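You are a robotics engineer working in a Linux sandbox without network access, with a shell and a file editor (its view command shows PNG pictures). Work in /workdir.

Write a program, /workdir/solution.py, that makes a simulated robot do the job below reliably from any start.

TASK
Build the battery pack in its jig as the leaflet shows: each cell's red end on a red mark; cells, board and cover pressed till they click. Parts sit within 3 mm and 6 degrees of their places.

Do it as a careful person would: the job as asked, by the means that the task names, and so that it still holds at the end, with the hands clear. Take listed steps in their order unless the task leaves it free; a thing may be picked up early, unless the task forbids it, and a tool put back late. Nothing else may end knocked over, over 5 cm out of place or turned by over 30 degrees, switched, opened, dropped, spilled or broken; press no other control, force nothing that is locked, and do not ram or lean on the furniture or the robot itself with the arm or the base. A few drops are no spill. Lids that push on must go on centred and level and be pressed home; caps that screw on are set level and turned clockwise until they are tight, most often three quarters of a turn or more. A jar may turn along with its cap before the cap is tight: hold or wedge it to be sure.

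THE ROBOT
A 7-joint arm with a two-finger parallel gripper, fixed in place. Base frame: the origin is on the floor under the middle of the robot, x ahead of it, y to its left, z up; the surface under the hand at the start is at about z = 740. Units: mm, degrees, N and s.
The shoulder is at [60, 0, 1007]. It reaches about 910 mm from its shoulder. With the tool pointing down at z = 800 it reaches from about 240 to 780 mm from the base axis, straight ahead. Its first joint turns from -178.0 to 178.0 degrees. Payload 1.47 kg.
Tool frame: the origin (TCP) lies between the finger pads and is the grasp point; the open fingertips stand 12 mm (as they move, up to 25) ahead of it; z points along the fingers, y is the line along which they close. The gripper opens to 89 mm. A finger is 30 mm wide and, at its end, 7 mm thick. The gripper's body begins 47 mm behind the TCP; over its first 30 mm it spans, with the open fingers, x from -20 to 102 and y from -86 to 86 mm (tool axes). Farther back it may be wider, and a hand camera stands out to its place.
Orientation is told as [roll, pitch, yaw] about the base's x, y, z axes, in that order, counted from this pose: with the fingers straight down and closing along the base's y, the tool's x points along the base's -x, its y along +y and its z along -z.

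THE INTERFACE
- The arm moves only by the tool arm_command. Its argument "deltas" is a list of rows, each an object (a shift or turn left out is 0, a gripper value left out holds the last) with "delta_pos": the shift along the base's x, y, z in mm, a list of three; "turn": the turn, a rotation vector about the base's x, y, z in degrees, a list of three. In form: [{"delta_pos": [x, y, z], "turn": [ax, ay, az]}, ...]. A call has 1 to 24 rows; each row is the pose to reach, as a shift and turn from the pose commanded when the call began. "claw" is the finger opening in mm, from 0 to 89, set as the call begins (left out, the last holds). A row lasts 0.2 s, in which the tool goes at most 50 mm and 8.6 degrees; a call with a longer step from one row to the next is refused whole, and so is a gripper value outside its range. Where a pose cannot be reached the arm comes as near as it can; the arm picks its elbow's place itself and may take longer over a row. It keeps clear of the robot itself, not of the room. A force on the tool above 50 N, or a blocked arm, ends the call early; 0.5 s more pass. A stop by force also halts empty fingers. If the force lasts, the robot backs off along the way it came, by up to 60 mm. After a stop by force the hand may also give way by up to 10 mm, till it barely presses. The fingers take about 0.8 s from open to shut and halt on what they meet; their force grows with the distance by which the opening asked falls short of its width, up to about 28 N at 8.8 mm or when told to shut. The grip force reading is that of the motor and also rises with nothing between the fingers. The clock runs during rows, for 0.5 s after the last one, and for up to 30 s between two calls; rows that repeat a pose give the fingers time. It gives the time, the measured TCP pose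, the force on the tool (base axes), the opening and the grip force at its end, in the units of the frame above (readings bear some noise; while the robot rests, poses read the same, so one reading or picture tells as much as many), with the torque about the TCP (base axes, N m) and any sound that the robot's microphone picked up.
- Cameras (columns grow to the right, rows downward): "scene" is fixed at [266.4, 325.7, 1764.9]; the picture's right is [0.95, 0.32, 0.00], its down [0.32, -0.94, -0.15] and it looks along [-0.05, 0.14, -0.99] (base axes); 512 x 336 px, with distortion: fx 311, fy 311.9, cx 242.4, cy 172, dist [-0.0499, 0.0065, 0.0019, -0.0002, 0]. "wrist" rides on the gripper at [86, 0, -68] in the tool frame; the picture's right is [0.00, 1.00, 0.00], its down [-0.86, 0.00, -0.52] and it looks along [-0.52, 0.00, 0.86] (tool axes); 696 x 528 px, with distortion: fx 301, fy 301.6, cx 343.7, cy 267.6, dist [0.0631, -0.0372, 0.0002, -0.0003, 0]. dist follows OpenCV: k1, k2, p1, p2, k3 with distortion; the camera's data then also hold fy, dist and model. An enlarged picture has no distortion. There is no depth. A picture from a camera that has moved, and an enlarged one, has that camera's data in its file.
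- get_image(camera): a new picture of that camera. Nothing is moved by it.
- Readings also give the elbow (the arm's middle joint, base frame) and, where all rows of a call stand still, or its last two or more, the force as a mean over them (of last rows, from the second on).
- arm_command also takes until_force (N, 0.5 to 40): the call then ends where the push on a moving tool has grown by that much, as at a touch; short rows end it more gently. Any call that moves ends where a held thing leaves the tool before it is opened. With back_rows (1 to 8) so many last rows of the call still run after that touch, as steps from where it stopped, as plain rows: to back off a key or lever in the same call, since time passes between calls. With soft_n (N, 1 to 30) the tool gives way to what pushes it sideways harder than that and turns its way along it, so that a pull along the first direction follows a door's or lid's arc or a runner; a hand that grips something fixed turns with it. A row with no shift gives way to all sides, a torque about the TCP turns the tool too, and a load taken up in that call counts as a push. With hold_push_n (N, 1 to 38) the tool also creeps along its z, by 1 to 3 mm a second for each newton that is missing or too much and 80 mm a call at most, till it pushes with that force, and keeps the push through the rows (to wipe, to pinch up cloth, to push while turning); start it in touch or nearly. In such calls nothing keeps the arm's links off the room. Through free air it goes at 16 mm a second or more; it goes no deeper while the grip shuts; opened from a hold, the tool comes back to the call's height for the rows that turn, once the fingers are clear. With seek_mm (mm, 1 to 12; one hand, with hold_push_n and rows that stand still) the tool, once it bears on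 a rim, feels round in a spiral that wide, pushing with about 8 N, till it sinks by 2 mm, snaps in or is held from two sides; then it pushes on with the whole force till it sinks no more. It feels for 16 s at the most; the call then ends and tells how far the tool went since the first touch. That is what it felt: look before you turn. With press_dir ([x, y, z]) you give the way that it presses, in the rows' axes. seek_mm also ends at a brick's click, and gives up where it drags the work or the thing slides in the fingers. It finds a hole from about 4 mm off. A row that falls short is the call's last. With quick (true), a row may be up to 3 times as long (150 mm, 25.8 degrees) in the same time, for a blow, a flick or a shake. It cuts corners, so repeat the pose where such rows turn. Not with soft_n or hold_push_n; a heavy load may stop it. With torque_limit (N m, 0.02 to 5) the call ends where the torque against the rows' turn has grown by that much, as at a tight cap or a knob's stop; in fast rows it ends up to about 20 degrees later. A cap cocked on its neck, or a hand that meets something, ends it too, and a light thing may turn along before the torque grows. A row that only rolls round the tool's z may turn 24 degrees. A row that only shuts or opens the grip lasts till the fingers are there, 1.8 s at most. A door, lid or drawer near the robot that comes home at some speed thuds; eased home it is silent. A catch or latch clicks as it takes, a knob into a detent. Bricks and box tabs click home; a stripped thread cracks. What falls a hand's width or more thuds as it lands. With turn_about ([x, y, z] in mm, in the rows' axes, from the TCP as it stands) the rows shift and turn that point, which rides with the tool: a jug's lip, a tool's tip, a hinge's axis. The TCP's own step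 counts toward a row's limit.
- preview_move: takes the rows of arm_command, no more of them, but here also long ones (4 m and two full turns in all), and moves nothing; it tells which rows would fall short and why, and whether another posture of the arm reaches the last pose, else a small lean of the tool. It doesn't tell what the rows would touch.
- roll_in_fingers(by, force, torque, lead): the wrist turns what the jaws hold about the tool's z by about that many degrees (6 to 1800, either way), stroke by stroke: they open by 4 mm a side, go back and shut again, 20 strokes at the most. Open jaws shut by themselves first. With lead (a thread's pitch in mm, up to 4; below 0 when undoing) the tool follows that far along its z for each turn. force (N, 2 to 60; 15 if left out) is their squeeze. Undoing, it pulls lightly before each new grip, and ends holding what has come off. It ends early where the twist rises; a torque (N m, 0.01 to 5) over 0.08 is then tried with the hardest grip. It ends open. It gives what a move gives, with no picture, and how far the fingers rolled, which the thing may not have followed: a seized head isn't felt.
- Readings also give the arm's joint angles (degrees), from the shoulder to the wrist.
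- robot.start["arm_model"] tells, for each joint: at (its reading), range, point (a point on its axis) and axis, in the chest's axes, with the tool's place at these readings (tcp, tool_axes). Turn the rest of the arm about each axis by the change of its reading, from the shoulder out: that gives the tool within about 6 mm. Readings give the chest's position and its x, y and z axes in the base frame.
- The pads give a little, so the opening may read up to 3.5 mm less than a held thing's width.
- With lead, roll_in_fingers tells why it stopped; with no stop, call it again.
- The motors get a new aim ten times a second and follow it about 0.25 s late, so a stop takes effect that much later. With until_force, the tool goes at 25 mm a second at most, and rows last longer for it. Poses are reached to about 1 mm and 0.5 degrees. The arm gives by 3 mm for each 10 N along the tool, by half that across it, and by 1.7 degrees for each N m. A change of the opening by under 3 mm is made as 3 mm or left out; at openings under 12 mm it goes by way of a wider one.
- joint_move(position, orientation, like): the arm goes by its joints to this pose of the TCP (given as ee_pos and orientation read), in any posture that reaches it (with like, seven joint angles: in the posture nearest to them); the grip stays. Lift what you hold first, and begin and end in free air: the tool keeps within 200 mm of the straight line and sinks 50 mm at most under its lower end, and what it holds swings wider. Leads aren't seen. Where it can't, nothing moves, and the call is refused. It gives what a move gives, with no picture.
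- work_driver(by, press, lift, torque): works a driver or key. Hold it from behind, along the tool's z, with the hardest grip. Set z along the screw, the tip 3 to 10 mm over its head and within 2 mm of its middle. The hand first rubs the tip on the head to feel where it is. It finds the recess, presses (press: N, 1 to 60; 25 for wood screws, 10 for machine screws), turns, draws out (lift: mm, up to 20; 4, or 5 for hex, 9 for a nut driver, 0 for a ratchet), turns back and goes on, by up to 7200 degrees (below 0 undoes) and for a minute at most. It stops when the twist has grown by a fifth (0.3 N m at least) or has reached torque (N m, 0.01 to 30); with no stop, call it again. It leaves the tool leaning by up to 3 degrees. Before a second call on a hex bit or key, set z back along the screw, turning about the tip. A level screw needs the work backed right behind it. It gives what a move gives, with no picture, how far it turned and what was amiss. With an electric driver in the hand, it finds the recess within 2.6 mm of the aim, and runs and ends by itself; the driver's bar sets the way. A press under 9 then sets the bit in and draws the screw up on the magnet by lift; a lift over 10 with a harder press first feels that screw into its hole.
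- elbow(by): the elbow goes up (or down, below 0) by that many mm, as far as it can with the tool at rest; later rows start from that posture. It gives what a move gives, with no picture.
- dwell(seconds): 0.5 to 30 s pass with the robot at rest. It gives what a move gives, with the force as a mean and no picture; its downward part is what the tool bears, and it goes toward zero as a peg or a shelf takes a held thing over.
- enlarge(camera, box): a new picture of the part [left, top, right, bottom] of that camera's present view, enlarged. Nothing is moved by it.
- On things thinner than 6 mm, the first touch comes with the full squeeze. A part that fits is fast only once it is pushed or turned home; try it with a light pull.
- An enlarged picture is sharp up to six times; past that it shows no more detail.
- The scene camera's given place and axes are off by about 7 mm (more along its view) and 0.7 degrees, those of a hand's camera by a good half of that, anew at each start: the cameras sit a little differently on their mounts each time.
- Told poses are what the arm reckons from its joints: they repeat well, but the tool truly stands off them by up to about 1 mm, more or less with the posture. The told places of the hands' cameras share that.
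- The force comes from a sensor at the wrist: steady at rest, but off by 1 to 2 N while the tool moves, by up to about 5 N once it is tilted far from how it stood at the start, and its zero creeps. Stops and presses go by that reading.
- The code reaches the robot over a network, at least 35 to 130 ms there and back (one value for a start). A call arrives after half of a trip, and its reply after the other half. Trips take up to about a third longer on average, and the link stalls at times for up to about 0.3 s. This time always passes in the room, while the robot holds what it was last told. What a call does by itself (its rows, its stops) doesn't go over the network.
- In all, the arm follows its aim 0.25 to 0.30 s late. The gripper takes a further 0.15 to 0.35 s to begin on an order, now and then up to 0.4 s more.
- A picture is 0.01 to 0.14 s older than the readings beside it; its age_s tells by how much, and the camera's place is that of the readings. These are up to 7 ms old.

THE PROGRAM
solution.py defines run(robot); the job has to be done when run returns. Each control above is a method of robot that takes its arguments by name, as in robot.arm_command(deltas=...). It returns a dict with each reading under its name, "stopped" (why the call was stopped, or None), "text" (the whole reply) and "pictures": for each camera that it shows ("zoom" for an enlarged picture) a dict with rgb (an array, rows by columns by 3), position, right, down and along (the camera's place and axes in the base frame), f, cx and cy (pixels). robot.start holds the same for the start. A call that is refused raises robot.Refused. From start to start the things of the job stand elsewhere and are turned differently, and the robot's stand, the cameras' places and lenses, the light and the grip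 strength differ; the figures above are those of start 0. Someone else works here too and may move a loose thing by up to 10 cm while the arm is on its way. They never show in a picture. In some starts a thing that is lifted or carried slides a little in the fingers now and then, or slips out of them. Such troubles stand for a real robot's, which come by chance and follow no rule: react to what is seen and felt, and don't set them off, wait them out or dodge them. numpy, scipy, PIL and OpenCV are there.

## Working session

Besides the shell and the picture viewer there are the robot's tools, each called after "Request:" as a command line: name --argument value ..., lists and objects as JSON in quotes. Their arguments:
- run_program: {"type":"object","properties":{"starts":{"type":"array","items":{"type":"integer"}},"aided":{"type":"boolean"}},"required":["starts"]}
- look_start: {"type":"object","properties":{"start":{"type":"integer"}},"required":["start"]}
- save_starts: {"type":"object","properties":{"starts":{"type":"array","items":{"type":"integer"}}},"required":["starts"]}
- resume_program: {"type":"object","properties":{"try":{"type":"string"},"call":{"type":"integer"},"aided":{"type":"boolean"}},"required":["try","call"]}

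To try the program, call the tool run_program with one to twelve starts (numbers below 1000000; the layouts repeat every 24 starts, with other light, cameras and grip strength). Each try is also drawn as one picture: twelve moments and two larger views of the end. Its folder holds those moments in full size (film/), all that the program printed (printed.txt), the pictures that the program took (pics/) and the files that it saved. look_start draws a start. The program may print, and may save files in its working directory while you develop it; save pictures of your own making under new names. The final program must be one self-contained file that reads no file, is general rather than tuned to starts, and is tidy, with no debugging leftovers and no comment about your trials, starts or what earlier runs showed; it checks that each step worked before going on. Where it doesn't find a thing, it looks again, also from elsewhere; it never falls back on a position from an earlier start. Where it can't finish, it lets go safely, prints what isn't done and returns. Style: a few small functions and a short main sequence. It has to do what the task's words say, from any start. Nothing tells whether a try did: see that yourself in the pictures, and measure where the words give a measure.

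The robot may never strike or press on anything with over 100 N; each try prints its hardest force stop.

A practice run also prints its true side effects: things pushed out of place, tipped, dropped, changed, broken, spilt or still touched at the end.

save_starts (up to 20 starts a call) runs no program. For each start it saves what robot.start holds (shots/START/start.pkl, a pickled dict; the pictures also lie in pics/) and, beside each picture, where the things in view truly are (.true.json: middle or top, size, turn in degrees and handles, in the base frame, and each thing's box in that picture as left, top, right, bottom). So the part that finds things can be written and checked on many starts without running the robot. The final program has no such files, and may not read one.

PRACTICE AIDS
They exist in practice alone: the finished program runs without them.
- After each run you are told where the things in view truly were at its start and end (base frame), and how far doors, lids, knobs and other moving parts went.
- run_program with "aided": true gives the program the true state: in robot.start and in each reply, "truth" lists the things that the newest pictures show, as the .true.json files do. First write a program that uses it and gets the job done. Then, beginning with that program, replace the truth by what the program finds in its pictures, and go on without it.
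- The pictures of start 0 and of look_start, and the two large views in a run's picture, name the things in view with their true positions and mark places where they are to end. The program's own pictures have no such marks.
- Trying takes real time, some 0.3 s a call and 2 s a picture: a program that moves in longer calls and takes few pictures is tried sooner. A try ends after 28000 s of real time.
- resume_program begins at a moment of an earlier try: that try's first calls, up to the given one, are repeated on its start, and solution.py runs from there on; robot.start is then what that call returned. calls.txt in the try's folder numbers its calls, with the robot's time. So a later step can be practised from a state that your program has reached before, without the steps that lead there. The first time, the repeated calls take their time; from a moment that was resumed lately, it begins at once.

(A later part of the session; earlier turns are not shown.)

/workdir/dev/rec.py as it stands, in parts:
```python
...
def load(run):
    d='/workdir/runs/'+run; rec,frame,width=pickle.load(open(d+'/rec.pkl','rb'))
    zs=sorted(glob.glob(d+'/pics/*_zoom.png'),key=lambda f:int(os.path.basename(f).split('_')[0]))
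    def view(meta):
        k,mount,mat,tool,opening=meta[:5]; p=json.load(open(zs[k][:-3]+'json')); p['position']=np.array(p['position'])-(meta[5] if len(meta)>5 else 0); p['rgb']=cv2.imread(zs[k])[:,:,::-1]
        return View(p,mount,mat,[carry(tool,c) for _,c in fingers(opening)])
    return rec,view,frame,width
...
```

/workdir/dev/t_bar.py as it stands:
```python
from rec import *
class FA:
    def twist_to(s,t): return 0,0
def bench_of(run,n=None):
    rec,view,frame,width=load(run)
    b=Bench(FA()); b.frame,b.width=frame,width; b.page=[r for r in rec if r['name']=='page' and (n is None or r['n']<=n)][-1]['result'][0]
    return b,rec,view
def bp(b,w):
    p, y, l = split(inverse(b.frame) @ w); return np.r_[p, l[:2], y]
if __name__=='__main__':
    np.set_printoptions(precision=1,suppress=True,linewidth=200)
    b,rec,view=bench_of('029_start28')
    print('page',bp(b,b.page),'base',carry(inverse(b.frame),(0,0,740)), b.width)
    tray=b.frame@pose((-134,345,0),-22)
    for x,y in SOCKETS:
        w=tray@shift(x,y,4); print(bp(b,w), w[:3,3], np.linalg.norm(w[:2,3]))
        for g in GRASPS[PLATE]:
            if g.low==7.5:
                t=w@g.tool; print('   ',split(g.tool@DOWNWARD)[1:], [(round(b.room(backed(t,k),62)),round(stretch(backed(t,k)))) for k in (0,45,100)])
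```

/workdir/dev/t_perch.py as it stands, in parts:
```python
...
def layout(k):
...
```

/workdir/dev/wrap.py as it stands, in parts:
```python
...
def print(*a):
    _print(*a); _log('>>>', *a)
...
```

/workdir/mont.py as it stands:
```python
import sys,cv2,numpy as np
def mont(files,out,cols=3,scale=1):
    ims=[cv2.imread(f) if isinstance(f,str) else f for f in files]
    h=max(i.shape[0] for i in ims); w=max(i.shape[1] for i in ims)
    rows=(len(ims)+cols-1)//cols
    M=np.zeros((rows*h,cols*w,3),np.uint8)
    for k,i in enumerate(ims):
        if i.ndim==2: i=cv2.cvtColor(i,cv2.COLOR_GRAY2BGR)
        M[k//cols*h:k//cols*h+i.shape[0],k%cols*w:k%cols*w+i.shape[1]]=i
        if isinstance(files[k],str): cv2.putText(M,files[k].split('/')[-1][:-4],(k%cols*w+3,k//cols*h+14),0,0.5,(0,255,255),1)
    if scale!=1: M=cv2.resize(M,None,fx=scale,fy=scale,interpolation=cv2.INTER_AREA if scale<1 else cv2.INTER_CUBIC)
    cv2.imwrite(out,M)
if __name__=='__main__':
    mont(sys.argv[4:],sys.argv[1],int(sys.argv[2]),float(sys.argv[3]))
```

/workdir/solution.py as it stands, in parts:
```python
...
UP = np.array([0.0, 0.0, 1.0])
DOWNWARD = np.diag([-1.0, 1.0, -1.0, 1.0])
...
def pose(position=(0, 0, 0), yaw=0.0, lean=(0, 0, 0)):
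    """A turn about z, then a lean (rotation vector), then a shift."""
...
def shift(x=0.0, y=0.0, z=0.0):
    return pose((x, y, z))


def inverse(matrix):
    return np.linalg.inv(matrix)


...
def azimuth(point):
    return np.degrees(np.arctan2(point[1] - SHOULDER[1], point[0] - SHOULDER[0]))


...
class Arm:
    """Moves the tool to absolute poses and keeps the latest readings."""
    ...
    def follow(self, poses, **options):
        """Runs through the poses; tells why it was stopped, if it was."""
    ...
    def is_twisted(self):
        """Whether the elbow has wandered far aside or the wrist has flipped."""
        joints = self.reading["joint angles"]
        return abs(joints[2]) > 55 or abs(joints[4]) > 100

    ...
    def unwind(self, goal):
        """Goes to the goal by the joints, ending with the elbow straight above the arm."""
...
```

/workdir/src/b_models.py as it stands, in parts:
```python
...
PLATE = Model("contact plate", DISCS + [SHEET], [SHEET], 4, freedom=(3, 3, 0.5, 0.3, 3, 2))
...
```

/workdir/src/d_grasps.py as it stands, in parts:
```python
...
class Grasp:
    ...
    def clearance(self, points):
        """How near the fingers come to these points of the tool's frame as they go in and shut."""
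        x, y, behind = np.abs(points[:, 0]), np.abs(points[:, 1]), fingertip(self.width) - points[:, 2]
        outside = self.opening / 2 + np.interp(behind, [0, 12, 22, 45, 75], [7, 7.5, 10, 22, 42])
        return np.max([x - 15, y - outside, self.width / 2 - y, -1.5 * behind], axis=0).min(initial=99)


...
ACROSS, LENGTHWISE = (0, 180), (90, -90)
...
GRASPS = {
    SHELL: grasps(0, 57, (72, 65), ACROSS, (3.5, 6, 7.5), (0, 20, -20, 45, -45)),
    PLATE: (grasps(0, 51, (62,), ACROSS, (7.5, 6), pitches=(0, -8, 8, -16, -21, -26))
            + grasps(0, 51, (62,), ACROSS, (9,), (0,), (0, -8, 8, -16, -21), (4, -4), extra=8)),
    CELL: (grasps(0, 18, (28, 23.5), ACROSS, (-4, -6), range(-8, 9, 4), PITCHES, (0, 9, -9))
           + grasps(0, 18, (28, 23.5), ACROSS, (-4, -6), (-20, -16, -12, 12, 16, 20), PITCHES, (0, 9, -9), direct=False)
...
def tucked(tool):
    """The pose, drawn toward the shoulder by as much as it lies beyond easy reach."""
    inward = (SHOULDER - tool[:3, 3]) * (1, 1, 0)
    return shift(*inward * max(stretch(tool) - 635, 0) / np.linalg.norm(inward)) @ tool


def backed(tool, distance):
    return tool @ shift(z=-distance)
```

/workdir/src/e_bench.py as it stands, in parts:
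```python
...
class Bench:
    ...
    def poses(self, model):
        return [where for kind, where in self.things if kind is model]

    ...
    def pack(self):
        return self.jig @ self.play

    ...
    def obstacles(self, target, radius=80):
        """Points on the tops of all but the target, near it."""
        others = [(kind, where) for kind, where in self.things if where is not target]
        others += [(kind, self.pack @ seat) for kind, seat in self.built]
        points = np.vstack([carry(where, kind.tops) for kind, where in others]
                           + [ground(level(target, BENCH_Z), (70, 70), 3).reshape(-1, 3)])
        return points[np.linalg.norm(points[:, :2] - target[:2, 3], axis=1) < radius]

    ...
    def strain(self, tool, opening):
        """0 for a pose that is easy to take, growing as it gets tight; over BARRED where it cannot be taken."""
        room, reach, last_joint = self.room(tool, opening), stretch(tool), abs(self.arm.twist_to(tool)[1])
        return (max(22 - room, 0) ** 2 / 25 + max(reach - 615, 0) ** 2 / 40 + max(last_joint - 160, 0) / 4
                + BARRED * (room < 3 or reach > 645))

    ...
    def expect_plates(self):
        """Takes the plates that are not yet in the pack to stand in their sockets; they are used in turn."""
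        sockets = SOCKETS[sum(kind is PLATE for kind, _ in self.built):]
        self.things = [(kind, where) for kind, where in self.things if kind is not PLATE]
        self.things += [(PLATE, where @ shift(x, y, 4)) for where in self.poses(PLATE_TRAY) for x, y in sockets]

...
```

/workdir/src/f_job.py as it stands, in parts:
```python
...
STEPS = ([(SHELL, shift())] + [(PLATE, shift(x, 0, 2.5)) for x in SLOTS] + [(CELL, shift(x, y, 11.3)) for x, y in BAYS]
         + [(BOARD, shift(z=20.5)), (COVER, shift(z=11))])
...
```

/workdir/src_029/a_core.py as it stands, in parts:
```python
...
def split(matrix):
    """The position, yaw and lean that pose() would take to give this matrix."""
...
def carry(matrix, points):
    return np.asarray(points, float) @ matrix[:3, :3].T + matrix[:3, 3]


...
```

```bash
cd /workdir; awk '{k=substr($2,2)+0; if(k>=600 && k<720) print}' runs/043_start4/log.txt | cut -c1-260 | head -40; python - <<'EOF'
import pickle,numpy as np
J=pickle.load(open('/workdir/runs/043_start4/joints.pkl','rb'))
for n,k,j,e,p in J:
    if 640<n<690 and j: print(n,k,np.round(j).astype(int).tolist(),np.round(p).astype(int).tolist())
EOF
```

```text
  777 #600 survey jig [-501  334   12  -14] | shell tray [-513  129    0    0] | cell tray [-242  126    0    0] | plate tray [-136  336    0  -21] | cell [-293  179   13   -2] | cell [-229  113   12   91] | cell [-265   52   10 -174] | cell [-376  106   10   
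  782 #604   locate jig share 0.85 [-500.1  333.3   12.     0.    -0.   -13.9] moved [ 0.7 -0.8 -0.   0.  -0.  -0. ]
  782 #604   inspect play [-0.17, 0.15, -0.2] share 0.92 J[83, 28, 10, 96, -6, 56, 18] el -17
  793 #613 sits False contact plate share 0.00 [-0.  0. -0.  0.  0.  0.]
  793 #614   NOREACH [-370.  300.  140.    0.    0.    0.] J[100, 32, -7, 95, 5, 53, 106] el 13
  799 #616   straighten J[67, -6, 2, 105, 0, 81, -20] el 1
  818 #633   find_lost (array([-341.1,  400.3,    1. ,   -0.9,    4. ,   27.2]), [-0.07, 0.02, 1.0])
  827 #635   straighten J[64, -6, 6, 105, 0, 81, -20] el 3
  827 #636   perch [-457.   278.4   12.     0.    -0.  -103.9]
  832 #642   locate fallen plate share 0.63 [-340.9  400.1   -0.     0.    -0.    26.6] moved [ 0.2 -0.3 -1.1 -1.1 -3.9 -0.6]
  838 #645   took fallen plate w 51.1 cost 0.9 direct [ -6.    0.   21.3   0.    0.  180. ] dev [-0.8  0.   1.6] room 25 stretch 589 F [ 0.  -1.1  3.2] J[79, 52, -2, 73, 2, 55, 50] el 5
  847 #650   touch True tool-goal [0.1 0.6 2.3] z 775.2 F [-0.2 -0.5  0.5]
  859 #656   touch False tool-goal [-0.3  0.2  0.1] z 766.3 F [ 0.6  0.2 -1.2]
  861 #657   took fallen plate w 51.1 cost 12.6 direct [22.4  0.  14.2  0.  66.   0. ] dev [-0.2  0.   0. ] room 12 stretch 308 F [ 0.5  0.  -1.2] J[106, 52, -9, 142, 20, -76, 12] el 39
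  868 #661 >>> Trouble: a pose is out of reach
  872 #665 >>> Trouble: it found no way there; nothing moved
  875 #669 >>> Trouble: it found no way there; nothing moved
  878 #673 >>> Trouble: it found no way there; nothing moved
  880 #677 >>> Trouble: it found no way there; nothing moved
  883 #681 >>> Trouble: it found no way there; nothing moved
  885 #685 >>> Trouble: it found no way there; nothing moved
  911 #694   touch True tool-goal [-0.5 -0.3 42.5] z 782.5 F [-0.1 -0.6  0.8]
  914 #697 >>> Not done: contact plate, contact plate, contact plate
641 arm_command [76, 50, 0, 68, 4, 63, 47] [204, 650, 808]
643 arm_command [79, 50, -2, 73, 2, 57, 50] [199, 649, 785]
644 arm_command [79, 52, -2, 73, 2, 54, 50] [200, 649, 761]
645 arm_command [79, 52, -2, 73, 2, 55, 50] [200, 650, 763]
646 arm_command [79, 46, -2, 71, 2, 63, 50] [200, 650, 836]
648 arm_command [78, 20, 10, 114, -4, 46, 14] [88, 525, 835]
649 arm_command [78, 25, 10, 115, -6, 41, 15] [88, 525, 797]
650 arm_command [80, 27, 7, 115, -6, 38, 15] [88, 526, 775]
651 arm_command [80, 27, 7, 115, -6, 38, 15] [88, 526, 775]
652 arm_command [79, 24, 8, 115, -5, 42, 14] [88, 525, 803]
653 arm_command [79, 20, 9, 114, -4, 46, 14] [88, 526, 835]
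654 arm_command [112, 36, -15, 150, 19, -68, 11] [84, 509, 835]
655 arm_command [107, 47, -10, 145, 19, -74, 12] [84, 509, 788]
656 arm_command [106, 52, -9, 142, 20, -76, 12] [83, 509, 766]
657 arm_command [106, 52, -9, 142, 20, -76, 12] [83, 509, 766]
658 arm_command [107, 36, -10, 150, 20, -69, 8] [83, 509, 835]
659 arm_command [78, 79, 57, 24, 128, -96, -158] [92, 536, 835]
660 arm_command [77, 78, 57, 26, 129, -95, -157] [91, 535, 835]
661 arm_command [77, 77, 56, 27, 129, -95, -156] [92, 534, 835]
662 arm_command [68, 41, 16, 54, 170, -95, -175] [182, 448, 1018]
663 arm_command [67, 40, 17, 54, 170, -95, -176] [185, 446, 1022]
664 arm_command [66, 39, 17, 56, 170, -95, -176] [188, 442, 1025]
666 arm_command [66, 38, 17, 56, 170, -95, -176] [189, 440, 1029]
667 arm_command [66, 38, 17, 56, 170, -95, -176] [191, 438, 1033]
668 arm_command [65, 37, 18, 57, 170, -95, -176] [194, 433, 1039]
670 arm_command [64, 36, 19, 57, 169, -95, -176] [196, 431, 1042]
671 arm_command [63, 35, 19, 58, 170, -94, -176] [197, 430, 1045]
672 arm_command [63, 35, 19, 58, 170, -95, -176] [199, 428, 1047]
674 arm_command [63, 35, 19, 58, 170, -95, -176] [199, 427, 1049]
675 arm_command [62, 34, 19, 59, 169, -94, -176] [200, 425, 1051]
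676 arm_command [61, 34, 20, 59, 169, -94, -176] [202, 425, 1053]
678 arm_command [61, 34, 21, 59, 169, -95, -176] [203, 423, 1054]
679 arm_command [61, 33, 21, 60, 169, -94, -176] [203, 422, 1057]
680 arm_command [60, 33, 22, 60, 168, -94, -176] [205, 422, 1059]
682 arm_command [60, 33, 23, 59, 168, -95, -176] [205, 421, 1061]
683 arm_command [60, 33, 23, 60, 168, -94, -176] [206, 420, 1062]
684 arm_command [59, 33, 23, 59, 168, -95, -176] [207, 420, 1064]
686 arm_command [58, 32, 24, 60, 168, -95, -176] [208, 419, 1065]
687 arm_command [58, 32, 24, 60, 168, -94, -176] [208, 419, 1066]
688 arm_command [58, 32, 24, 60, 168, -95, -176] [209, 419, 1067]
```

```bash
cd /workdir; sed -n '660,667p' runs/043_start4/calls.txt | cut -c1-200; cat > dev/unw.py <<'EOF'

def run(robot):
    arm = Arm(robot)
    print(arm.reading['joint angles'], arm.reading['ee_pos'])
    high = pose((200, 430, 1080), -90) @ DOWNWARD
    for lean, out in ((0, 0), (35, 0), (70, 0), (70, 150), (0, 0)):
        a = np.radians(azimuth(high[:3, 3])); d = np.array([np.cos(a), np.sin(a), 0])
        goal = pose(high[:3, 3] + out * d, -90, lean * np.cross(d, UP)) @ DOWNWARD
        try:
            arm.unwind(goal); print(lean, out, 'ok', arm.reading['joint angles'], arm.reading['ee_pos'])
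        except robot.Refused as e: print(lean, out, e)
EOF
cat src/*.py dev/unw.py > solution.py
```

```text
660 867.7 s arm_command
661 868.5 s arm_command
662 870.6 s arm_command
663 871.5 s arm_command
664 872.4 s arm_command
665 873.3 s arm_command
666 874.1 s arm_command
667 874.9 s arm_command
```

Request:
resume_program --try "043_start4" --call 664

```text
start 4: the program ran to its end; ended at 873 s after 5 calls; force stops 0; side effects: bp plate1 is still touched; picture: runs/047_start4/film.png
truly, at the start (base frame, mm): battery jig middle [46.0, 586.0, 749.0], turned -14.0 degrees; battery shell middle [35.0, 424.0, 756.0], turned 0.0 degrees; contact plate middle [363.0, 644.0, 753.0], turned -22.0 degrees; contact plate middle [402.0, 629.0, 753.0], turned -22.0 degrees; contact plate middle [441.0, 614.0, 753.0], turned -22.0 degrees; contact plate middle [481.0, 598.0, 753.0], turned -22.0 degrees; protection board middle [370.0, 518.0, 753.0], turned -47.0 degrees; battery cover middle [35.0, 336.0, 751.0], turned 0.0 degrees; lithium cell middle [173.0, 358.0, 749.0], turned 97.0 degrees; lithium cell middle [478.0, 316.0, 749.0], turned 151.0 degrees; lithium cell middle [318.0, 367.0, 753.0], turned 92.0 degrees; lithium cell middle [475.0, 389.0, 749.0], turned 177.0 degrees; lithium cell middle [255.0, 432.0, 753.0], turned 0.0 degrees; lithium cell middle [282.0, 306.0, 753.0], turned -176.0 degrees; shell tray middle [35.0, 380.0, 743.0], turned 0.0 degrees; cell tray middle [305.0, 380.0, 747.0], turned 0.0 degrees
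truly, at the end (base frame, mm): battery jig middle [46.0, 586.0, 749.0], turned -13.0 degrees; battery shell middle [46.0, 586.0, 764.0], turned -14.0 degrees; contact plate middle [-55.0, 611.0, 763.0], turned -14.0 degrees; contact plate middle [186.0, 436.0, 999.0], turned 76.0 degrees; protection board middle [370.0, 517.0, 753.0], turned -46.0 degrees; battery cover middle [35.0, 338.0, 751.0], turned 0.0 degrees; lithium cell middle [172.0, 358.0, 749.0], turned 97.0 degrees; lithium cell middle [478.0, 316.0, 749.0], turned 151.0 degrees; lithium cell middle [318.0, 367.0, 753.0], turned 92.0 degrees; lithium cell middle [475.0, 389.0, 749.0], turned 177.0 degrees; lithium cell middle [255.0, 432.0, 753.0], turned 0.0 degrees; lithium cell middle [282.0, 306.0, 753.0], turned -176.0 degrees; cell tray middle [305.0, 380.0, 747.0], turned 0.0 degrees; shell tray middle [35.0, 382.0, 743.0], turned 0.0 degrees; plate tray middle [409.0, 590.0, 746.0], turned -21.0 degrees; battery leaflet middle [152.0, 827.0, 873.0], turned 0.0 degrees
[66.4, 39.0, 16.8, 55.6, 170.1, -94.7, -175.8] [187.7, 442.1, 1025.3]
0 0 it found no way there; nothing moved
35 0 it found no way there; nothing moved
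70 0 it found no way there; nothing moved
70 150 it found no way there; nothing moved
0 0 it found no way there; nothing moved
```

```bash
cd /workdir; cat > dev/unw.py <<'EOF'

def run(robot):
    arm = Arm(robot)
    import pickle
    M = pickle.load(open('/workdir/shots/4/start.pkl', 'rb'))['arm_model'] if 0 else None
    J = lambda: print('   ', np.round(arm.reading['joint angles']), arm.reading['ee_pos'], arm.reading['orientation'])
    J()
    high = pose((200, 430, 1080), -90) @ DOWNWARD
    def jm(goal, like=None):
        angles = Rotation.from_matrix((goal @ DOWNWARD)[:3, :3]).as_euler("xyz", degrees=True)
        try:
            arm.reading = robot.joint_move(position=goal[:3, 3].tolist(), orientation=angles.tolist(), **({'like': like} if like else {})); arm.aim = arm.tool; print('ok'); J(); return True
        except robot.Refused as e: print(e)
    def tryall():
        for lean, out in ((0, 0), (70, 150), (0, 0)):
            a = np.radians(azimuth(high[:3, 3])); d = np.array([np.cos(a), np.sin(a), 0])
            goal = pose(high[:3, 3] + out * d, -90, lean * np.cross(d, UP)) @ DOWNWARD
            try:
                arm.unwind(goal); print(lean, out, 'ok'); J()
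            except robot.Refused as e: print(lean, out, e)
    for turn in (30, -30):
        arm.aim = arm.tool
        arm.follow([shift(*arm.aim[:3, 3]) @ pose(yaw=turn * k / 5) @ shift(*-arm.aim[:3, 3]) @ arm.aim for k in range(1, 6)]); print('rolled', turn); J()
        if abs(arm.reading['joint angles'][6]) < 170: break
    tryall()
    if arm.is_twisted():
        print('plain'); jm(high); tryall()
EOF
cat src/*.py dev/unw.py > solution.py; python - <<'EOF'
import pickle
print(pickle.load(open('/workdir/shots/4/start.pkl','rb'))['arm_model'])
EOF
```

```text
{'at': [78.53, -3.68, 0.6, 104.87, 0.07, 78.83, -100.88], 'range': [[-175.0, 175.0], [-116.0, 118.0], [-175.0, 175.0], [-3.0, 181.0], [-175.0, 175.0], [-95.0, 178.0], [-175.0, 175.0]], 'point': [[60.0, 0.0, 0.0], [60.0, 0.0, 0.0], [56.3, -18.4, 292.4], [66.1, 33.0, 295.8], [132.3, 377.8, 305.3], [132.3, 377.8, 305.3], [146.6, 452.4, 208.2]], 'axis': [[0.0, 0.0, 1.0], [-0.98, 0.1988, 0.0], [-0.0127, -0.0628, 0.9979], [-0.9821, 0.1886, -0.0007], [0.1851, 0.9633, -0.1942], [-0.982, 0.1888, 0.0005], [-0.0006, -0.0005, -1.0]], 'slides': [False, False, False, False, False, False, False], 'tcp': [146.5, 452.3, 58.4], 'tool_axes': [[-1.0, 0.0, 0.0006], [0.0, 1.0, -0.0005], [-0.0006, -0.0005, -1.0]]}
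```

Request:
resume_program --try "043_start4" --call 664

```text
start 4: the program ran to its end; ended at 882 s after 9 calls; force stops 0; side effects: bp plate1 is still touched; picture: runs/048_start4/film.png
truly, at the start (base frame, mm): battery jig middle [46.0, 586.0, 749.0], turned -14.0 degrees; battery shell middle [35.0, 424.0, 756.0], turned 0.0 degrees; contact plate middle [363.0, 644.0, 753.0], turned -22.0 degrees; contact plate middle [402.0, 629.0, 753.0], turned -22.0 degrees; contact plate middle [441.0, 614.0, 753.0], turned -22.0 degrees; contact plate middle [481.0, 598.0, 753.0], turned -22.0 degrees; protection board middle [370.0, 518.0, 753.0], turned -47.0 degrees; battery cover middle [35.0, 336.0, 751.0], turned 0.0 degrees; lithium cell middle [173.0, 358.0, 749.0], turned 97.0 degrees; lithium cell middle [478.0, 316.0, 749.0], turned 151.0 degrees; lithium cell middle [318.0, 367.0, 753.0], turned 92.0 degrees; lithium cell middle [475.0, 389.0, 749.0], turned 177.0 degrees; lithium cell middle [255.0, 432.0, 753.0], turned 0.0 degrees; lithium cell middle [282.0, 306.0, 753.0], turned -176.0 degrees; shell tray middle [35.0, 380.0, 743.0], turned 0.0 degrees; cell tray middle [305.0, 380.0, 747.0], turned 0.0 degrees
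truly, at the end (base frame, mm): battery jig middle [46.0, 586.0, 749.0], turned -13.0 degrees; battery shell middle [46.0, 586.0, 764.0], turned -14.0 degrees; contact plate middle [-55.0, 611.0, 763.0], turned -14.0 degrees; contact plate middle [200.0, 427.0, 1053.0], turned 90.0 degrees; contact plate middle [441.0, 612.0, 753.0], turned -21.0 degrees; contact plate middle [480.0, 597.0, 753.0], turned -21.0 degrees; protection board middle [370.0, 517.0, 753.0], turned -46.0 degrees; battery cover middle [35.0, 338.0, 751.0], turned 0.0 degrees; lithium cell middle [172.0, 358.0, 749.0], turned 97.0 degrees; lithium cell middle [478.0, 316.0, 749.0], turned 151.0 degrees; lithium cell middle [318.0, 367.0, 753.0], turned 92.0 degrees; lithium cell middle [475.0, 389.0, 749.0], turned 177.0 degrees; lithium cell middle [255.0, 432.0, 753.0], turned 0.0 degrees; lithium cell middle [282.0, 306.0, 753.0], turned -176.0 degrees; cell tray middle [305.0, 380.0, 747.0], turned 0.0 degrees; shell tray middle [35.0, 382.0, 743.0], turned 0.0 degrees
    [  66.   39.   17.   56.  170.  -95. -176.] [187.7, 442.1, 1025.3] [0.0, -8.0, -104.1]
rolled 30
    [  61.   40.   29.   57.  162.  -95. -176.] [186.9, 441.5, 1023.8] [0.1, -7.9, -98.2]
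rolled -30
    [  55.   40.   37.   59.  162.  -94. -145.] [186.6, 440.8, 1024.3] [0.0, -7.7, -128.3]
0 0 it found no way there; nothing moved
70 150 it found no way there; nothing moved
0 0 it found no way there; nothing moved
plain
ok
    [ 60.  30.  23.  59. 169. -93. 169.] [200.6, 429.7, 1079.8] [-0.1, -0.2, -89.8]
0 0 it found no way there; nothing moved
70 150 it found no way there; nothing moved
0 0 it found no way there; nothing moved
```

```bash
cd /workdir; python - <<'EOF'
s=open('dev/unw.py').read()
i=s.index("    for turn in (30, -30):")
s=s[:i]+'''    a = np.radians(azimuth(high[:3, 3])); d = np.array([np.cos(a), np.sin(a), 0])
    goal = pose(high[:3, 3] + 100 * d + 50 * UP, azimuth(high[:3, 3]) + 180, 80 * np.cross(d, UP)) @ DOWNWARD
    jm(goal, [float(v) for v in arm.reading['joint angles'][:5]] + [0., 0.])
    for g in (goal, high):
        try:
            arm.unwind(g); print('ok'); J()
        except robot.Refused as e: print(e)
'''
open('dev/unw.py','w').write(s)
EOF
cat src/*.py dev/unw.py > solution.py
```

```text
(no output)
```

Request:
resume_program --try "043_start4" --call 664

```text
start 4: the program ran to its end; ended at 873 s after 3 calls; force stops 0; side effects: bp plate1 is still touched; picture: runs/049_start4/film.png
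truly, at the start (base frame, mm): battery jig middle [46.0, 586.0, 749.0], turned -14.0 degrees; battery shell middle [35.0, 424.0, 756.0], turned 0.0 degrees; contact plate middle [363.0, 644.0, 753.0], turned -22.0 degrees; contact plate middle [402.0, 629.0, 753.0], turned -22.0 degrees; contact plate middle [441.0, 614.0, 753.0], turned -22.0 degrees; contact plate middle [481.0, 598.0, 753.0], turned -22.0 degrees; protection board middle [370.0, 518.0, 753.0], turned -47.0 degrees; battery cover middle [35.0, 336.0, 751.0], turned 0.0 degrees; lithium cell middle [173.0, 358.0, 749.0], turned 97.0 degrees; lithium cell middle [478.0, 316.0, 749.0], turned 151.0 degrees; lithium cell middle [318.0, 367.0, 753.0], turned 92.0 degrees; lithium cell middle [475.0, 389.0, 749.0], turned 177.0 degrees; lithium cell middle [255.0, 432.0, 753.0], turned 0.0 degrees; lithium cell middle [282.0, 306.0, 753.0], turned -176.0 degrees; shell tray middle [35.0, 380.0, 743.0], turned 0.0 degrees; cell tray middle [305.0, 380.0, 747.0], turned 0.0 degrees
truly, at the end (base frame, mm): battery jig middle [46.0, 586.0, 749.0], turned -13.0 degrees; battery shell middle [46.0, 586.0, 764.0], turned -14.0 degrees; contact plate middle [-55.0, 611.0, 763.0], turned -14.0 degrees; contact plate middle [186.0, 436.0, 999.0], turned 76.0 degrees; protection board middle [370.0, 517.0, 753.0], turned -46.0 degrees; battery cover middle [35.0, 338.0, 751.0], turned 0.0 degrees; lithium cell middle [172.0, 358.0, 749.0], turned 97.0 degrees; lithium cell middle [478.0, 316.0, 749.0], turned 151.0 degrees; lithium cell middle [318.0, 367.0, 753.0], turned 92.0 degrees; lithium cell middle [475.0, 389.0, 749.0], turned 177.0 degrees; lithium cell middle [255.0, 432.0, 753.0], turned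 0.0 degrees; lithium cell middle [282.0, 306.0, 753.0], turned -176.0 degrees; cell tray middle [305.0, 380.0, 747.0], turned 0.0 degrees; shell tray middle [35.0, 382.0, 743.0], turned 0.0 degrees; plate tray middle [409.0, 590.0, 746.0], turned -21.0 degrees; battery leaflet middle [152.0, 827.0, 873.0], turned 0.0 degrees
    [  66.   39.   17.   56.  170.  -95. -176.] [187.7, 442.1, 1025.3] [0.0, -8.0, -104.1]
it found no way there; nothing moved
it found no way there; nothing moved
it found no way there; nothing moved
```

```bash
cd /workdir; python - <<'EOF'
import pickle
M=pickle.load(open('/workdir/shots/4/start.pkl','rb'))['arm_model']
s=open('dev/unw.py').read()
i=s.index("    a = np.radians(azimuth(high[:3, 3])); d = np.array([np.cos(a), np.sin(a), 0])\n    goal = pose(high[:3, 3] + 100")
s=s[:i]+'''    model = %r
    def tool_at(joints):
        result = shift(*model["tcp"]); result[:3, :3] = np.transpose(model["tool_axes"])
        for at, point, axis, angle in reversed(list(zip(model["at"], model["point"], model["axis"], joints))):
            result = pose(point, lean=np.multiply(axis, angle - at)) @ inverse(shift(*point)) @ result
        return shift(z=1007) @ result
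    start = np.array(arm.reading['joint angles']); print(tool_at(start)[:3, 3])
    like = np.array([72, 0, 0, 110, 0, 75, -18.])
    for t in (.25, .5, .75, 1):
        j = start + t * (like - start); print(j, tool_at(j)[:3, 3]); jm(tool_at(j), j.tolist())
''' % M
open('dev/unw.py','w').write(s)
EOF
cat src/*.py dev/unw.py > solution.py
```

```text
(no output)
```

Request:
resume_program --try "043_start4" --call 664

```text
start 4: the program ran to its end; ended at 874 s after 4 calls; force stops 0; side effects: bp plate1 is still touched; picture: runs/050_start4/film.png
truly, at the start (base frame, mm): battery jig middle [46.0, 586.0, 749.0], turned -14.0 degrees; battery shell middle [35.0, 424.0, 756.0], turned 0.0 degrees; contact plate middle [363.0, 644.0, 753.0], turned -22.0 degrees; contact plate middle [402.0, 629.0, 753.0], turned -22.0 degrees; contact plate middle [441.0, 614.0, 753.0], turned -22.0 degrees; contact plate middle [481.0, 598.0, 753.0], turned -22.0 degrees; protection board middle [370.0, 518.0, 753.0], turned -47.0 degrees; battery cover middle [35.0, 336.0, 751.0], turned 0.0 degrees; lithium cell middle [173.0, 358.0, 749.0], turned 97.0 degrees; lithium cell middle [478.0, 316.0, 749.0], turned 151.0 degrees; lithium cell middle [318.0, 367.0, 753.0], turned 92.0 degrees; lithium cell middle [475.0, 389.0, 749.0], turned 177.0 degrees; lithium cell middle [255.0, 432.0, 753.0], turned 0.0 degrees; lithium cell middle [282.0, 306.0, 753.0], turned -176.0 degrees; shell tray middle [35.0, 380.0, 743.0], turned 0.0 degrees; cell tray middle [305.0, 380.0, 747.0], turned 0.0 degrees
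truly, at the end (base frame, mm): battery jig middle [46.0, 586.0, 749.0], turned -13.0 degrees; battery shell middle [46.0, 586.0, 764.0], turned -14.0 degrees; contact plate middle [393.0, 566.0, 1071.0], turned 93.0 degrees; contact plate middle [441.0, 612.0, 753.0], turned -21.0 degrees; contact plate middle [480.0, 597.0, 753.0], turned -21.0 degrees; protection board middle [370.0, 517.0, 753.0], turned -46.0 degrees; battery cover middle [35.0, 338.0, 751.0], turned 0.0 degrees; lithium cell middle [172.0, 358.0, 749.0], turned 97.0 degrees; lithium cell middle [478.0, 316.0, 749.0], turned 151.0 degrees; lithium cell middle [318.0, 367.0, 753.0], turned 92.0 degrees; lithium cell middle [475.0, 389.0, 749.0], turned 177.0 degrees; lithium cell middle [255.0, 432.0, 753.0], turned 0.0 degrees; lithium cell middle [282.0, 306.0, 753.0], turned -176.0 degrees; plate tray middle [409.0, 590.0, 746.0], turned -21.0 degrees; cell tray middle [305.0, 380.0, 747.0], turned 0.0 degrees; battery leaflet middle [152.0, 827.0, 873.0], turned 0.0 degrees
    [  66.   39.   17.   56.  170.  -95. -176.] [187.7, 442.1, 1025.3] [0.0, -8.0, -104.1]
[ 187.17337816  442.12726107 1025.49385604]
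[  67.8     29.25    12.6     69.2    127.575  -52.275 -136.35 ] [ 375.09133374  555.99061054 1089.4204297 ]
ok
    [  66.   29.   16.   70.  125.  -53. -135.] [375.9, 556.1, 1089.2] [25.9, 46.0, -113.3]
[ 69.2   19.5    8.4   82.8   85.05  -9.85 -96.9 ] [ 345.70712051  678.22168742 1225.73354158]
it found no way there; nothing moved
[ 70.6     9.75    4.2    96.4    42.525  32.575 -57.45 ] [ 194.86274118  664.79352536 1148.87395171]
it found no way there; nothing moved
[ 72.   0.   0. 110.   0.  75. -18.] [ 200.55463051  432.78194973 1003.09744791]
it found no way there; nothing moved
```

```bash
cd /workdir; sed -i 's/for t in (.25, .5, .75, 1):/for t in np.arange(2, 17) \/ 16:/; s/print(j, tool_at(j)\[:3, 3\]); jm/print(np.round(j), end=" "); jm/' dev/unw.py; cat src/*.py dev/unw.py > solution.py
```

```text
(no output)
```

Request:
resume_program --try "043_start4" --call 664

```text
start 4: the program ran to its end; ended at 888 s after 15 calls; force stops 0; side effects: bp plate1 is still touched; picture: runs/051_start4/film.png
truly, at the start (base frame, mm): battery jig middle [46.0, 586.0, 749.0], turned -14.0 degrees; battery shell middle [35.0, 424.0, 756.0], turned 0.0 degrees; contact plate middle [363.0, 644.0, 753.0], turned -22.0 degrees; contact plate middle [402.0, 629.0, 753.0], turned -22.0 degrees; contact plate middle [441.0, 614.0, 753.0], turned -22.0 degrees; contact plate middle [481.0, 598.0, 753.0], turned -22.0 degrees; protection board middle [370.0, 518.0, 753.0], turned -47.0 degrees; battery cover middle [35.0, 336.0, 751.0], turned 0.0 degrees; lithium cell middle [173.0, 358.0, 749.0], turned 97.0 degrees; lithium cell middle [478.0, 316.0, 749.0], turned 151.0 degrees; lithium cell middle [318.0, 367.0, 753.0], turned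 92.0 degrees; lithium cell middle [475.0, 389.0, 749.0], turned 177.0 degrees; lithium cell middle [255.0, 432.0, 753.0], turned 0.0 degrees; lithium cell middle [282.0, 306.0, 753.0], turned -176.0 degrees; shell tray middle [35.0, 380.0, 743.0], turned 0.0 degrees; cell tray middle [305.0, 380.0, 747.0], turned 0.0 degrees
truly, at the end (base frame, mm): battery jig middle [46.0, 586.0, 749.0], turned -13.0 degrees; battery shell middle [46.0, 586.0, 764.0], turned -14.0 degrees; contact plate middle [-55.0, 611.0, 763.0], turned -14.0 degrees; contact plate middle [200.0, 428.0, 976.0], turned 90.0 degrees; contact plate middle [441.0, 612.0, 753.0], turned -21.0 degrees; contact plate middle [480.0, 597.0, 753.0], turned -21.0 degrees; protection board middle [370.0, 517.0, 753.0], turned -46.0 degrees; battery cover middle [35.0, 338.0, 751.0], turned 0.0 degrees; lithium cell middle [172.0, 358.0, 749.0], turned 97.0 degrees; lithium cell middle [478.0, 316.0, 749.0], turned 151.0 degrees; lithium cell middle [318.0, 367.0, 753.0], turned 92.0 degrees; lithium cell middle [475.0, 389.0, 749.0], turned 177.0 degrees; lithium cell middle [255.0, 432.0, 753.0], turned 0.0 degrees; lithium cell middle [282.0, 306.0, 753.0], turned -176.0 degrees; cell tray middle [305.0, 380.0, 747.0], turned 0.0 degrees; shell tray middle [35.0, 382.0, 743.0], turned 0.0 degrees
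    [  66.   39.   17.   56.  170.  -95. -176.] [187.7, 442.1, 1025.3] [0.0, -8.0, -104.1]
[ 187.17337816  442.12726107 1025.49385604]
[  67.   34.   15.   62.  149.  -73. -156.] ok
    [  68.   34.   13.   62.  150.  -73. -157.] [293.0, 494.6, 1027.3] [17.5, 18.0, -116.6]
[  67.   32.   14.   66.  138.  -63. -146.] ok
    [  68.   32.   14.   66.  138.  -63. -146.] [340.1, 523.9, 1052.8] [22.5, 32.5, -116.9]
[  68.   29.   13.   69.  128.  -52. -136.] ok
    [  69.   29.   10.   69.  129.  -51. -137.] [375.8, 555.6, 1089.0] [25.9, 46.0, -113.2]
[  68.   27.   12.   73.  117.  -42. -126.] ok
    [  68.   26.   12.   73.  116.  -42. -126.] [392.9, 589.0, 1131.7] [29.3, 57.7, -106.3]
[  68.   24.   10.   76.  106.  -31. -117.] ok
    [  70.   24.    9.   76.  107.  -31. -116.] [393.3, 622.6, 1172.5] [34.6, 66.6, -95.0]
[  69.   22.    9.   79.   96.  -20. -107.] ok
    [  68.   22.   11.   79.   97.  -21. -109.] [376.4, 653.0, 1205.3] [39.9, 71.9, -81.1]
[ 69.  20.   8.  83.  85. -10. -97.] ok
    [  67.   20.   11.   82.   89.  -10. -102.] [345.6, 677.7, 1226.3] [43.8, 74.2, -67.3]
[ 70.  17.   7.  86.  74.   1. -87.] ok
    [ 70.  17.   6.  86.  74.   1. -86.] [306.6, 694.6, 1230.1] [36.7, 73.3, -64.5]
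[ 70.  15.   6.  90.  64.  11. -77.] ok
    [ 71.  15.   5.  90.  65.  11. -78.] [264.8, 698.3, 1215.9] [23.9, 69.7, -67.5]
[ 70.  12.   5.  93.  53.  22. -67.] ok
    [ 73.  12.   2.  93.  54.  22. -68.] [225.4, 689.4, 1187.7] [11.2, 62.5, -71.8]
[ 71.  10.   4.  96.  43.  33. -57.] ok
    [ 74.  10.   1.  96.  44.  33. -58.] [195.2, 664.2, 1148.2] [1.5, 52.4, -75.3]
[ 71.   7.   3. 100.  32.  43. -48.] ok
    [ 74.   7.  -0. 100.  32.  43. -48.] [176.5, 624.7, 1104.4] [-4.3, 39.7, -77.7]
[ 71.   5.   2. 103.  21.  54. -38.] ok
    [ 74.   5.  -1. 103.  22.  54. -38.] [172.2, 571.1, 1061.3] [-6.8, 25.4, -80.4]
[ 72.   2.   1. 107.  11.  64. -28.] ok
    [ 74.   3.  -1. 106.  11.  65. -28.] [181.2, 505.5, 1025.7] [-6.3, 10.1, -83.9]
[ 72.   0.   0. 110.   0.  75. -18.] ok
    [ 73.   0.  -1. 110.  -0.  75. -18.] [200.7, 432.8, 1003.1] [-1.4, -4.8, -89.8]
```

```bash
cd /workdir; cat dev/t_perch.py; cat dev/data.py | head -40
```

```text
from t_bar import *
from multiprocessing import Pool
np.set_printoptions(precision=0,suppress=True,linewidth=200)
def layout(k):
    ds=[d for d in sorted(glob.glob('/workdir/runs/0[23][0-9]_start*')) if int(d.split('start')[1])%24==k and os.path.exists(d+'/rec.pkl') and int(d.split('/')[-1][:3])>=22]
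    rec,frame,width=pickle.load(open(ds[-1]+'/rec.pkl','rb'))
    b=Bench(FA()); b.frame,b.width=frame,width
    b.page=[r for r in rec if r['name']=='page'][1]['result'][0]
    n=[r['n'] for r in rec if r['name']=='page'][1]
    for m,c in COUNTS.items():
        ch=[]
        for r in sorted([r for r in rec if r['n']==n and r['name']==m.name],key=lambda r:-r['result'][1]):
            if all(apart(r['result'][0],o)[0]>14 for o in ch): ch.append(r['result'][0])
        if m is not SHELL: b.things+=[(m,w) for w in ch[:c]]
    b.built=[STEPS[0]]; b.expect_plates()
    return b
def job(k):
    bench=layout(k); cover=bench.poses(COVER)[0]; cover2=level(cover,744); bench.update(COVER,cover,cover2); cover=cover2
    points, options = bench.obstacles(cover, 400), []
    for end, (along, across, yaw, inward) in product(ACROSS, PERCHES):
        where = cover @ pose(yaw=end) @ pose(COVER.size * (along, across, 1), yaw) @ shift(-inward)
        tool = where @ LAID_LOW.tool
        x, y, z = carry(inverse(tool), points).T
        hit=np.any((z < 28) & (x > z / 5 - 22) & (np.abs(y) < 55 - z / 2))
        options.append((round(bench.strain(tool,62)),bp(bench,where)[[0,1,5]],bool(hit),round(stretch(tool)),round(bench.room(tool,62))))
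    return k,carry(inverse(bench.frame),(0,0,740))[:2],bp(bench,cover)[[0,1,5]],options
if __name__=='__main__':
  with Pool(8) as p:
    for k,base,cov,o in p.map(job,range(24)):
        ok=[x for x in o if not x[2] and x[3]>270 and x[0]<500]
        print(k,base,cov,len(ok),[(x[0],int(x[1][2]),x[3],x[4]) for x in sorted(ok,key=lambda x:x[0])[:5]])
        if k==7:
            for x in o: print('    ',x)
import sys,glob,pickle,os; sys.path.insert(0,'/workdir')
from mont import mont
import numpy as np, cv2
np.set_printoptions(precision=2,suppress=True,linewidth=200)
def source(files=None):
    g={}
    for f in files or sorted(glob.glob('/workdir/src/*.py')): exec(compile(open(f).read(),f,'exec'),g)
    return g
def logs(which=None):
    for s in which or range(24,48):
        f=glob.glob('/workdir/runs/01[56]_start%d/log.pkl'%s)
        if f: yield (s,)+pickle.load(open(f[0],'rb'))
def tag(im,t):
    im=np.ascontiguousarray(im[:,:,::-1]) if im.ndim==3 else im.copy(); cv2.putText(im,str(t),(5,28),0,1,(0,255,255) if im.ndim==3 else 255,2); return im
```

```bash
cd /workdir/dev; cat t_bar.py | head -20; cat > t_flip.py <<'EOF'
from t_perch import *
def job(k):
    b=layout(k); out=[]
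    for i,(m,seat) in enumerate(STEPS[1:5]):
        b.built=STEPS[:1+i]; b.expect_plates(); where=b.poses(PLATE)[0]
        best={}
        for face in ACROSS:
            c=[]
            for g in GRASPS[PLATE]:
                tool=where@g.tool
                cost=g.cost+1.5*max(3-g.clearance(carry(inverse(tool),b.obstacles(where))),0)**2+max(b.strain(at,g.opening) for at in (tool,backed(tool,24),tucked(backed(tool,100))))
                c.append((cost+b.strain(b.pack@seat@pose(yaw=face)@inverse(g.hold),60),split(g.tool@DOWNWARD)[1]))
            best[face]=min(c)
        out.append('%.1f(%d)/%.1f'%(best[0][0],best[0][1],best[180][0]))
    return k,out
if __name__=='__main__':
  with Pool(8) as p:
    for k,o in p.map(job,range(24)): print(k,o)
EOF
python t_flip.py
```

```text
from rec import *
class FA:
    def twist_to(s,t): return 0,0
def bench_of(run,n=None):
    rec,view,frame,width=load(run)
    b=Bench(FA()); b.frame,b.width=frame,width; b.page=[r for r in rec if r['name']=='page' and (n is None or r['n']<=n)][-1]['result'][0]
    return b,rec,view
def bp(b,w):
    p, y, l = split(inverse(b.frame) @ w); return np.r_[p, l[:2], y]
if __name__=='__main__':
    np.set_printoptions(precision=1,suppress=True,linewidth=200)
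    b,rec,view=bench_of('029_start28')
    print('page',bp(b,b.page),'base',carry(inverse(b.frame),(0,0,740)), b.width)
    tray=b.frame@pose((-134,345,0),-22)
    for x,y in SOCKETS:
        w=tray@shift(x,y,4); print(bp(b,w), w[:3,3], np.linalg.norm(w[:2,3]))
        for g in GRASPS[PLATE]:
            if g.low==7.5:
                t=w@g.tool; print('   ',split(g.tool@DOWNWARD)[1:], [(round(b.room(backed(t,k),62)),round(stretch(backed(t,k)))) for k in (0,45,100)])
0 ['1.2(0)/1.2', '1.8(0)/1.8', '2.7(0)/2.7', '4.5(0)/4.5']
1 ['0.8(180)/0.8', '0.8(0)/0.8', '0.8(0)/0.8', '0.8(0)/0.8']
2 ['0.8(0)/0.8', '1.2(0)/1.2', '2.4(0)/2.4', '3.5(0)/3.5']
3 ['2.5(180)/1.2', '2.1(0)/2.1', '2.6(0)/2.6', '4.0(0)/4.0']
4 ['10.0(179)/10.0', '10.1(0)/10.1', '10.9(0)/10.9', '12.4(0)/12.4']
5 ['1.2(0)/1.2', '1.7(0)/1.7', '2.4(0)/2.4', '3.9(0)/3.9']
6 ['0.8(180)/0.8', '0.8(0)/0.8', '1.2(0)/1.2', '2.4(0)/2.4']
7 ['1.2(180)/1.2', '1.9(0)/1.9', '3.1(0)/3.1', '5.3(0)/17.3']
8 ['0.8(0)/0.8', '0.8(0)/0.8', '1.0(0)/1.0', '1.2(0)/1.2']
9 ['0.8(0)/0.8', '0.8(0)/0.8', '1.2(0)/1.2', '2.1(0)/2.1']
10 ['0.8(180)/0.8', '0.8(0)/0.8', '0.8(0)/0.8', '0.8(0)/0.8']
11 ['0.8(0)/0.8', '0.8(0)/0.8', '0.8(0)/0.8', '0.8(0)/0.8']
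12 ['0.8(0)/0.8', '1.2(0)/1.2', '2.4(0)/2.4', '3.2(0)/3.2']
13 ['0.8(0)/0.8', '0.8(0)/0.8', '0.8(0)/0.8', '0.8(0)/0.8']
14 ['0.8(0)/0.8', '0.8(0)/0.8', '0.8(0)/0.8', '0.8(0)/0.8']
15 ['1.2(0)/1.2', '1.2(0)/1.2', '2.4(0)/2.4', '4.0(0)/4.0']
16 ['0.8(0)/0.8', '0.8(0)/0.8', '1.0(0)/1.0', '1.2(0)/1.2']
17 ['0.8(0)/0.8', '0.8(0)/0.8', '1.2(0)/1.2', '2.4(0)/2.4']
18 ['0.8(0)/0.8', '0.8(0)/0.8', '0.8(0)/0.8', '0.8(0)/0.8']
19 ['0.8(180)/0.8', '0.8(0)/0.8', '0.8(0)/0.8', '0.8(0)/0.8']
20 ['8.1(0)/8.1', '7.6(0)/7.6', '7.2(0)/7.2', '8.0(0)/8.0']
21 ['1.2(180)/1.2', '2.4(0)/2.4', '3.2(0)/3.2', '5.3(0)/5.3']
22 ['0.8(0)/0.8', '0.8(0)/0.8', '0.8(0)/0.8', '0.8(0)/0.8']
23 ['0.8(180)/0.8', '0.8(0)/0.8', '0.8(0)/0.8', '0.8(0)/0.8']
```

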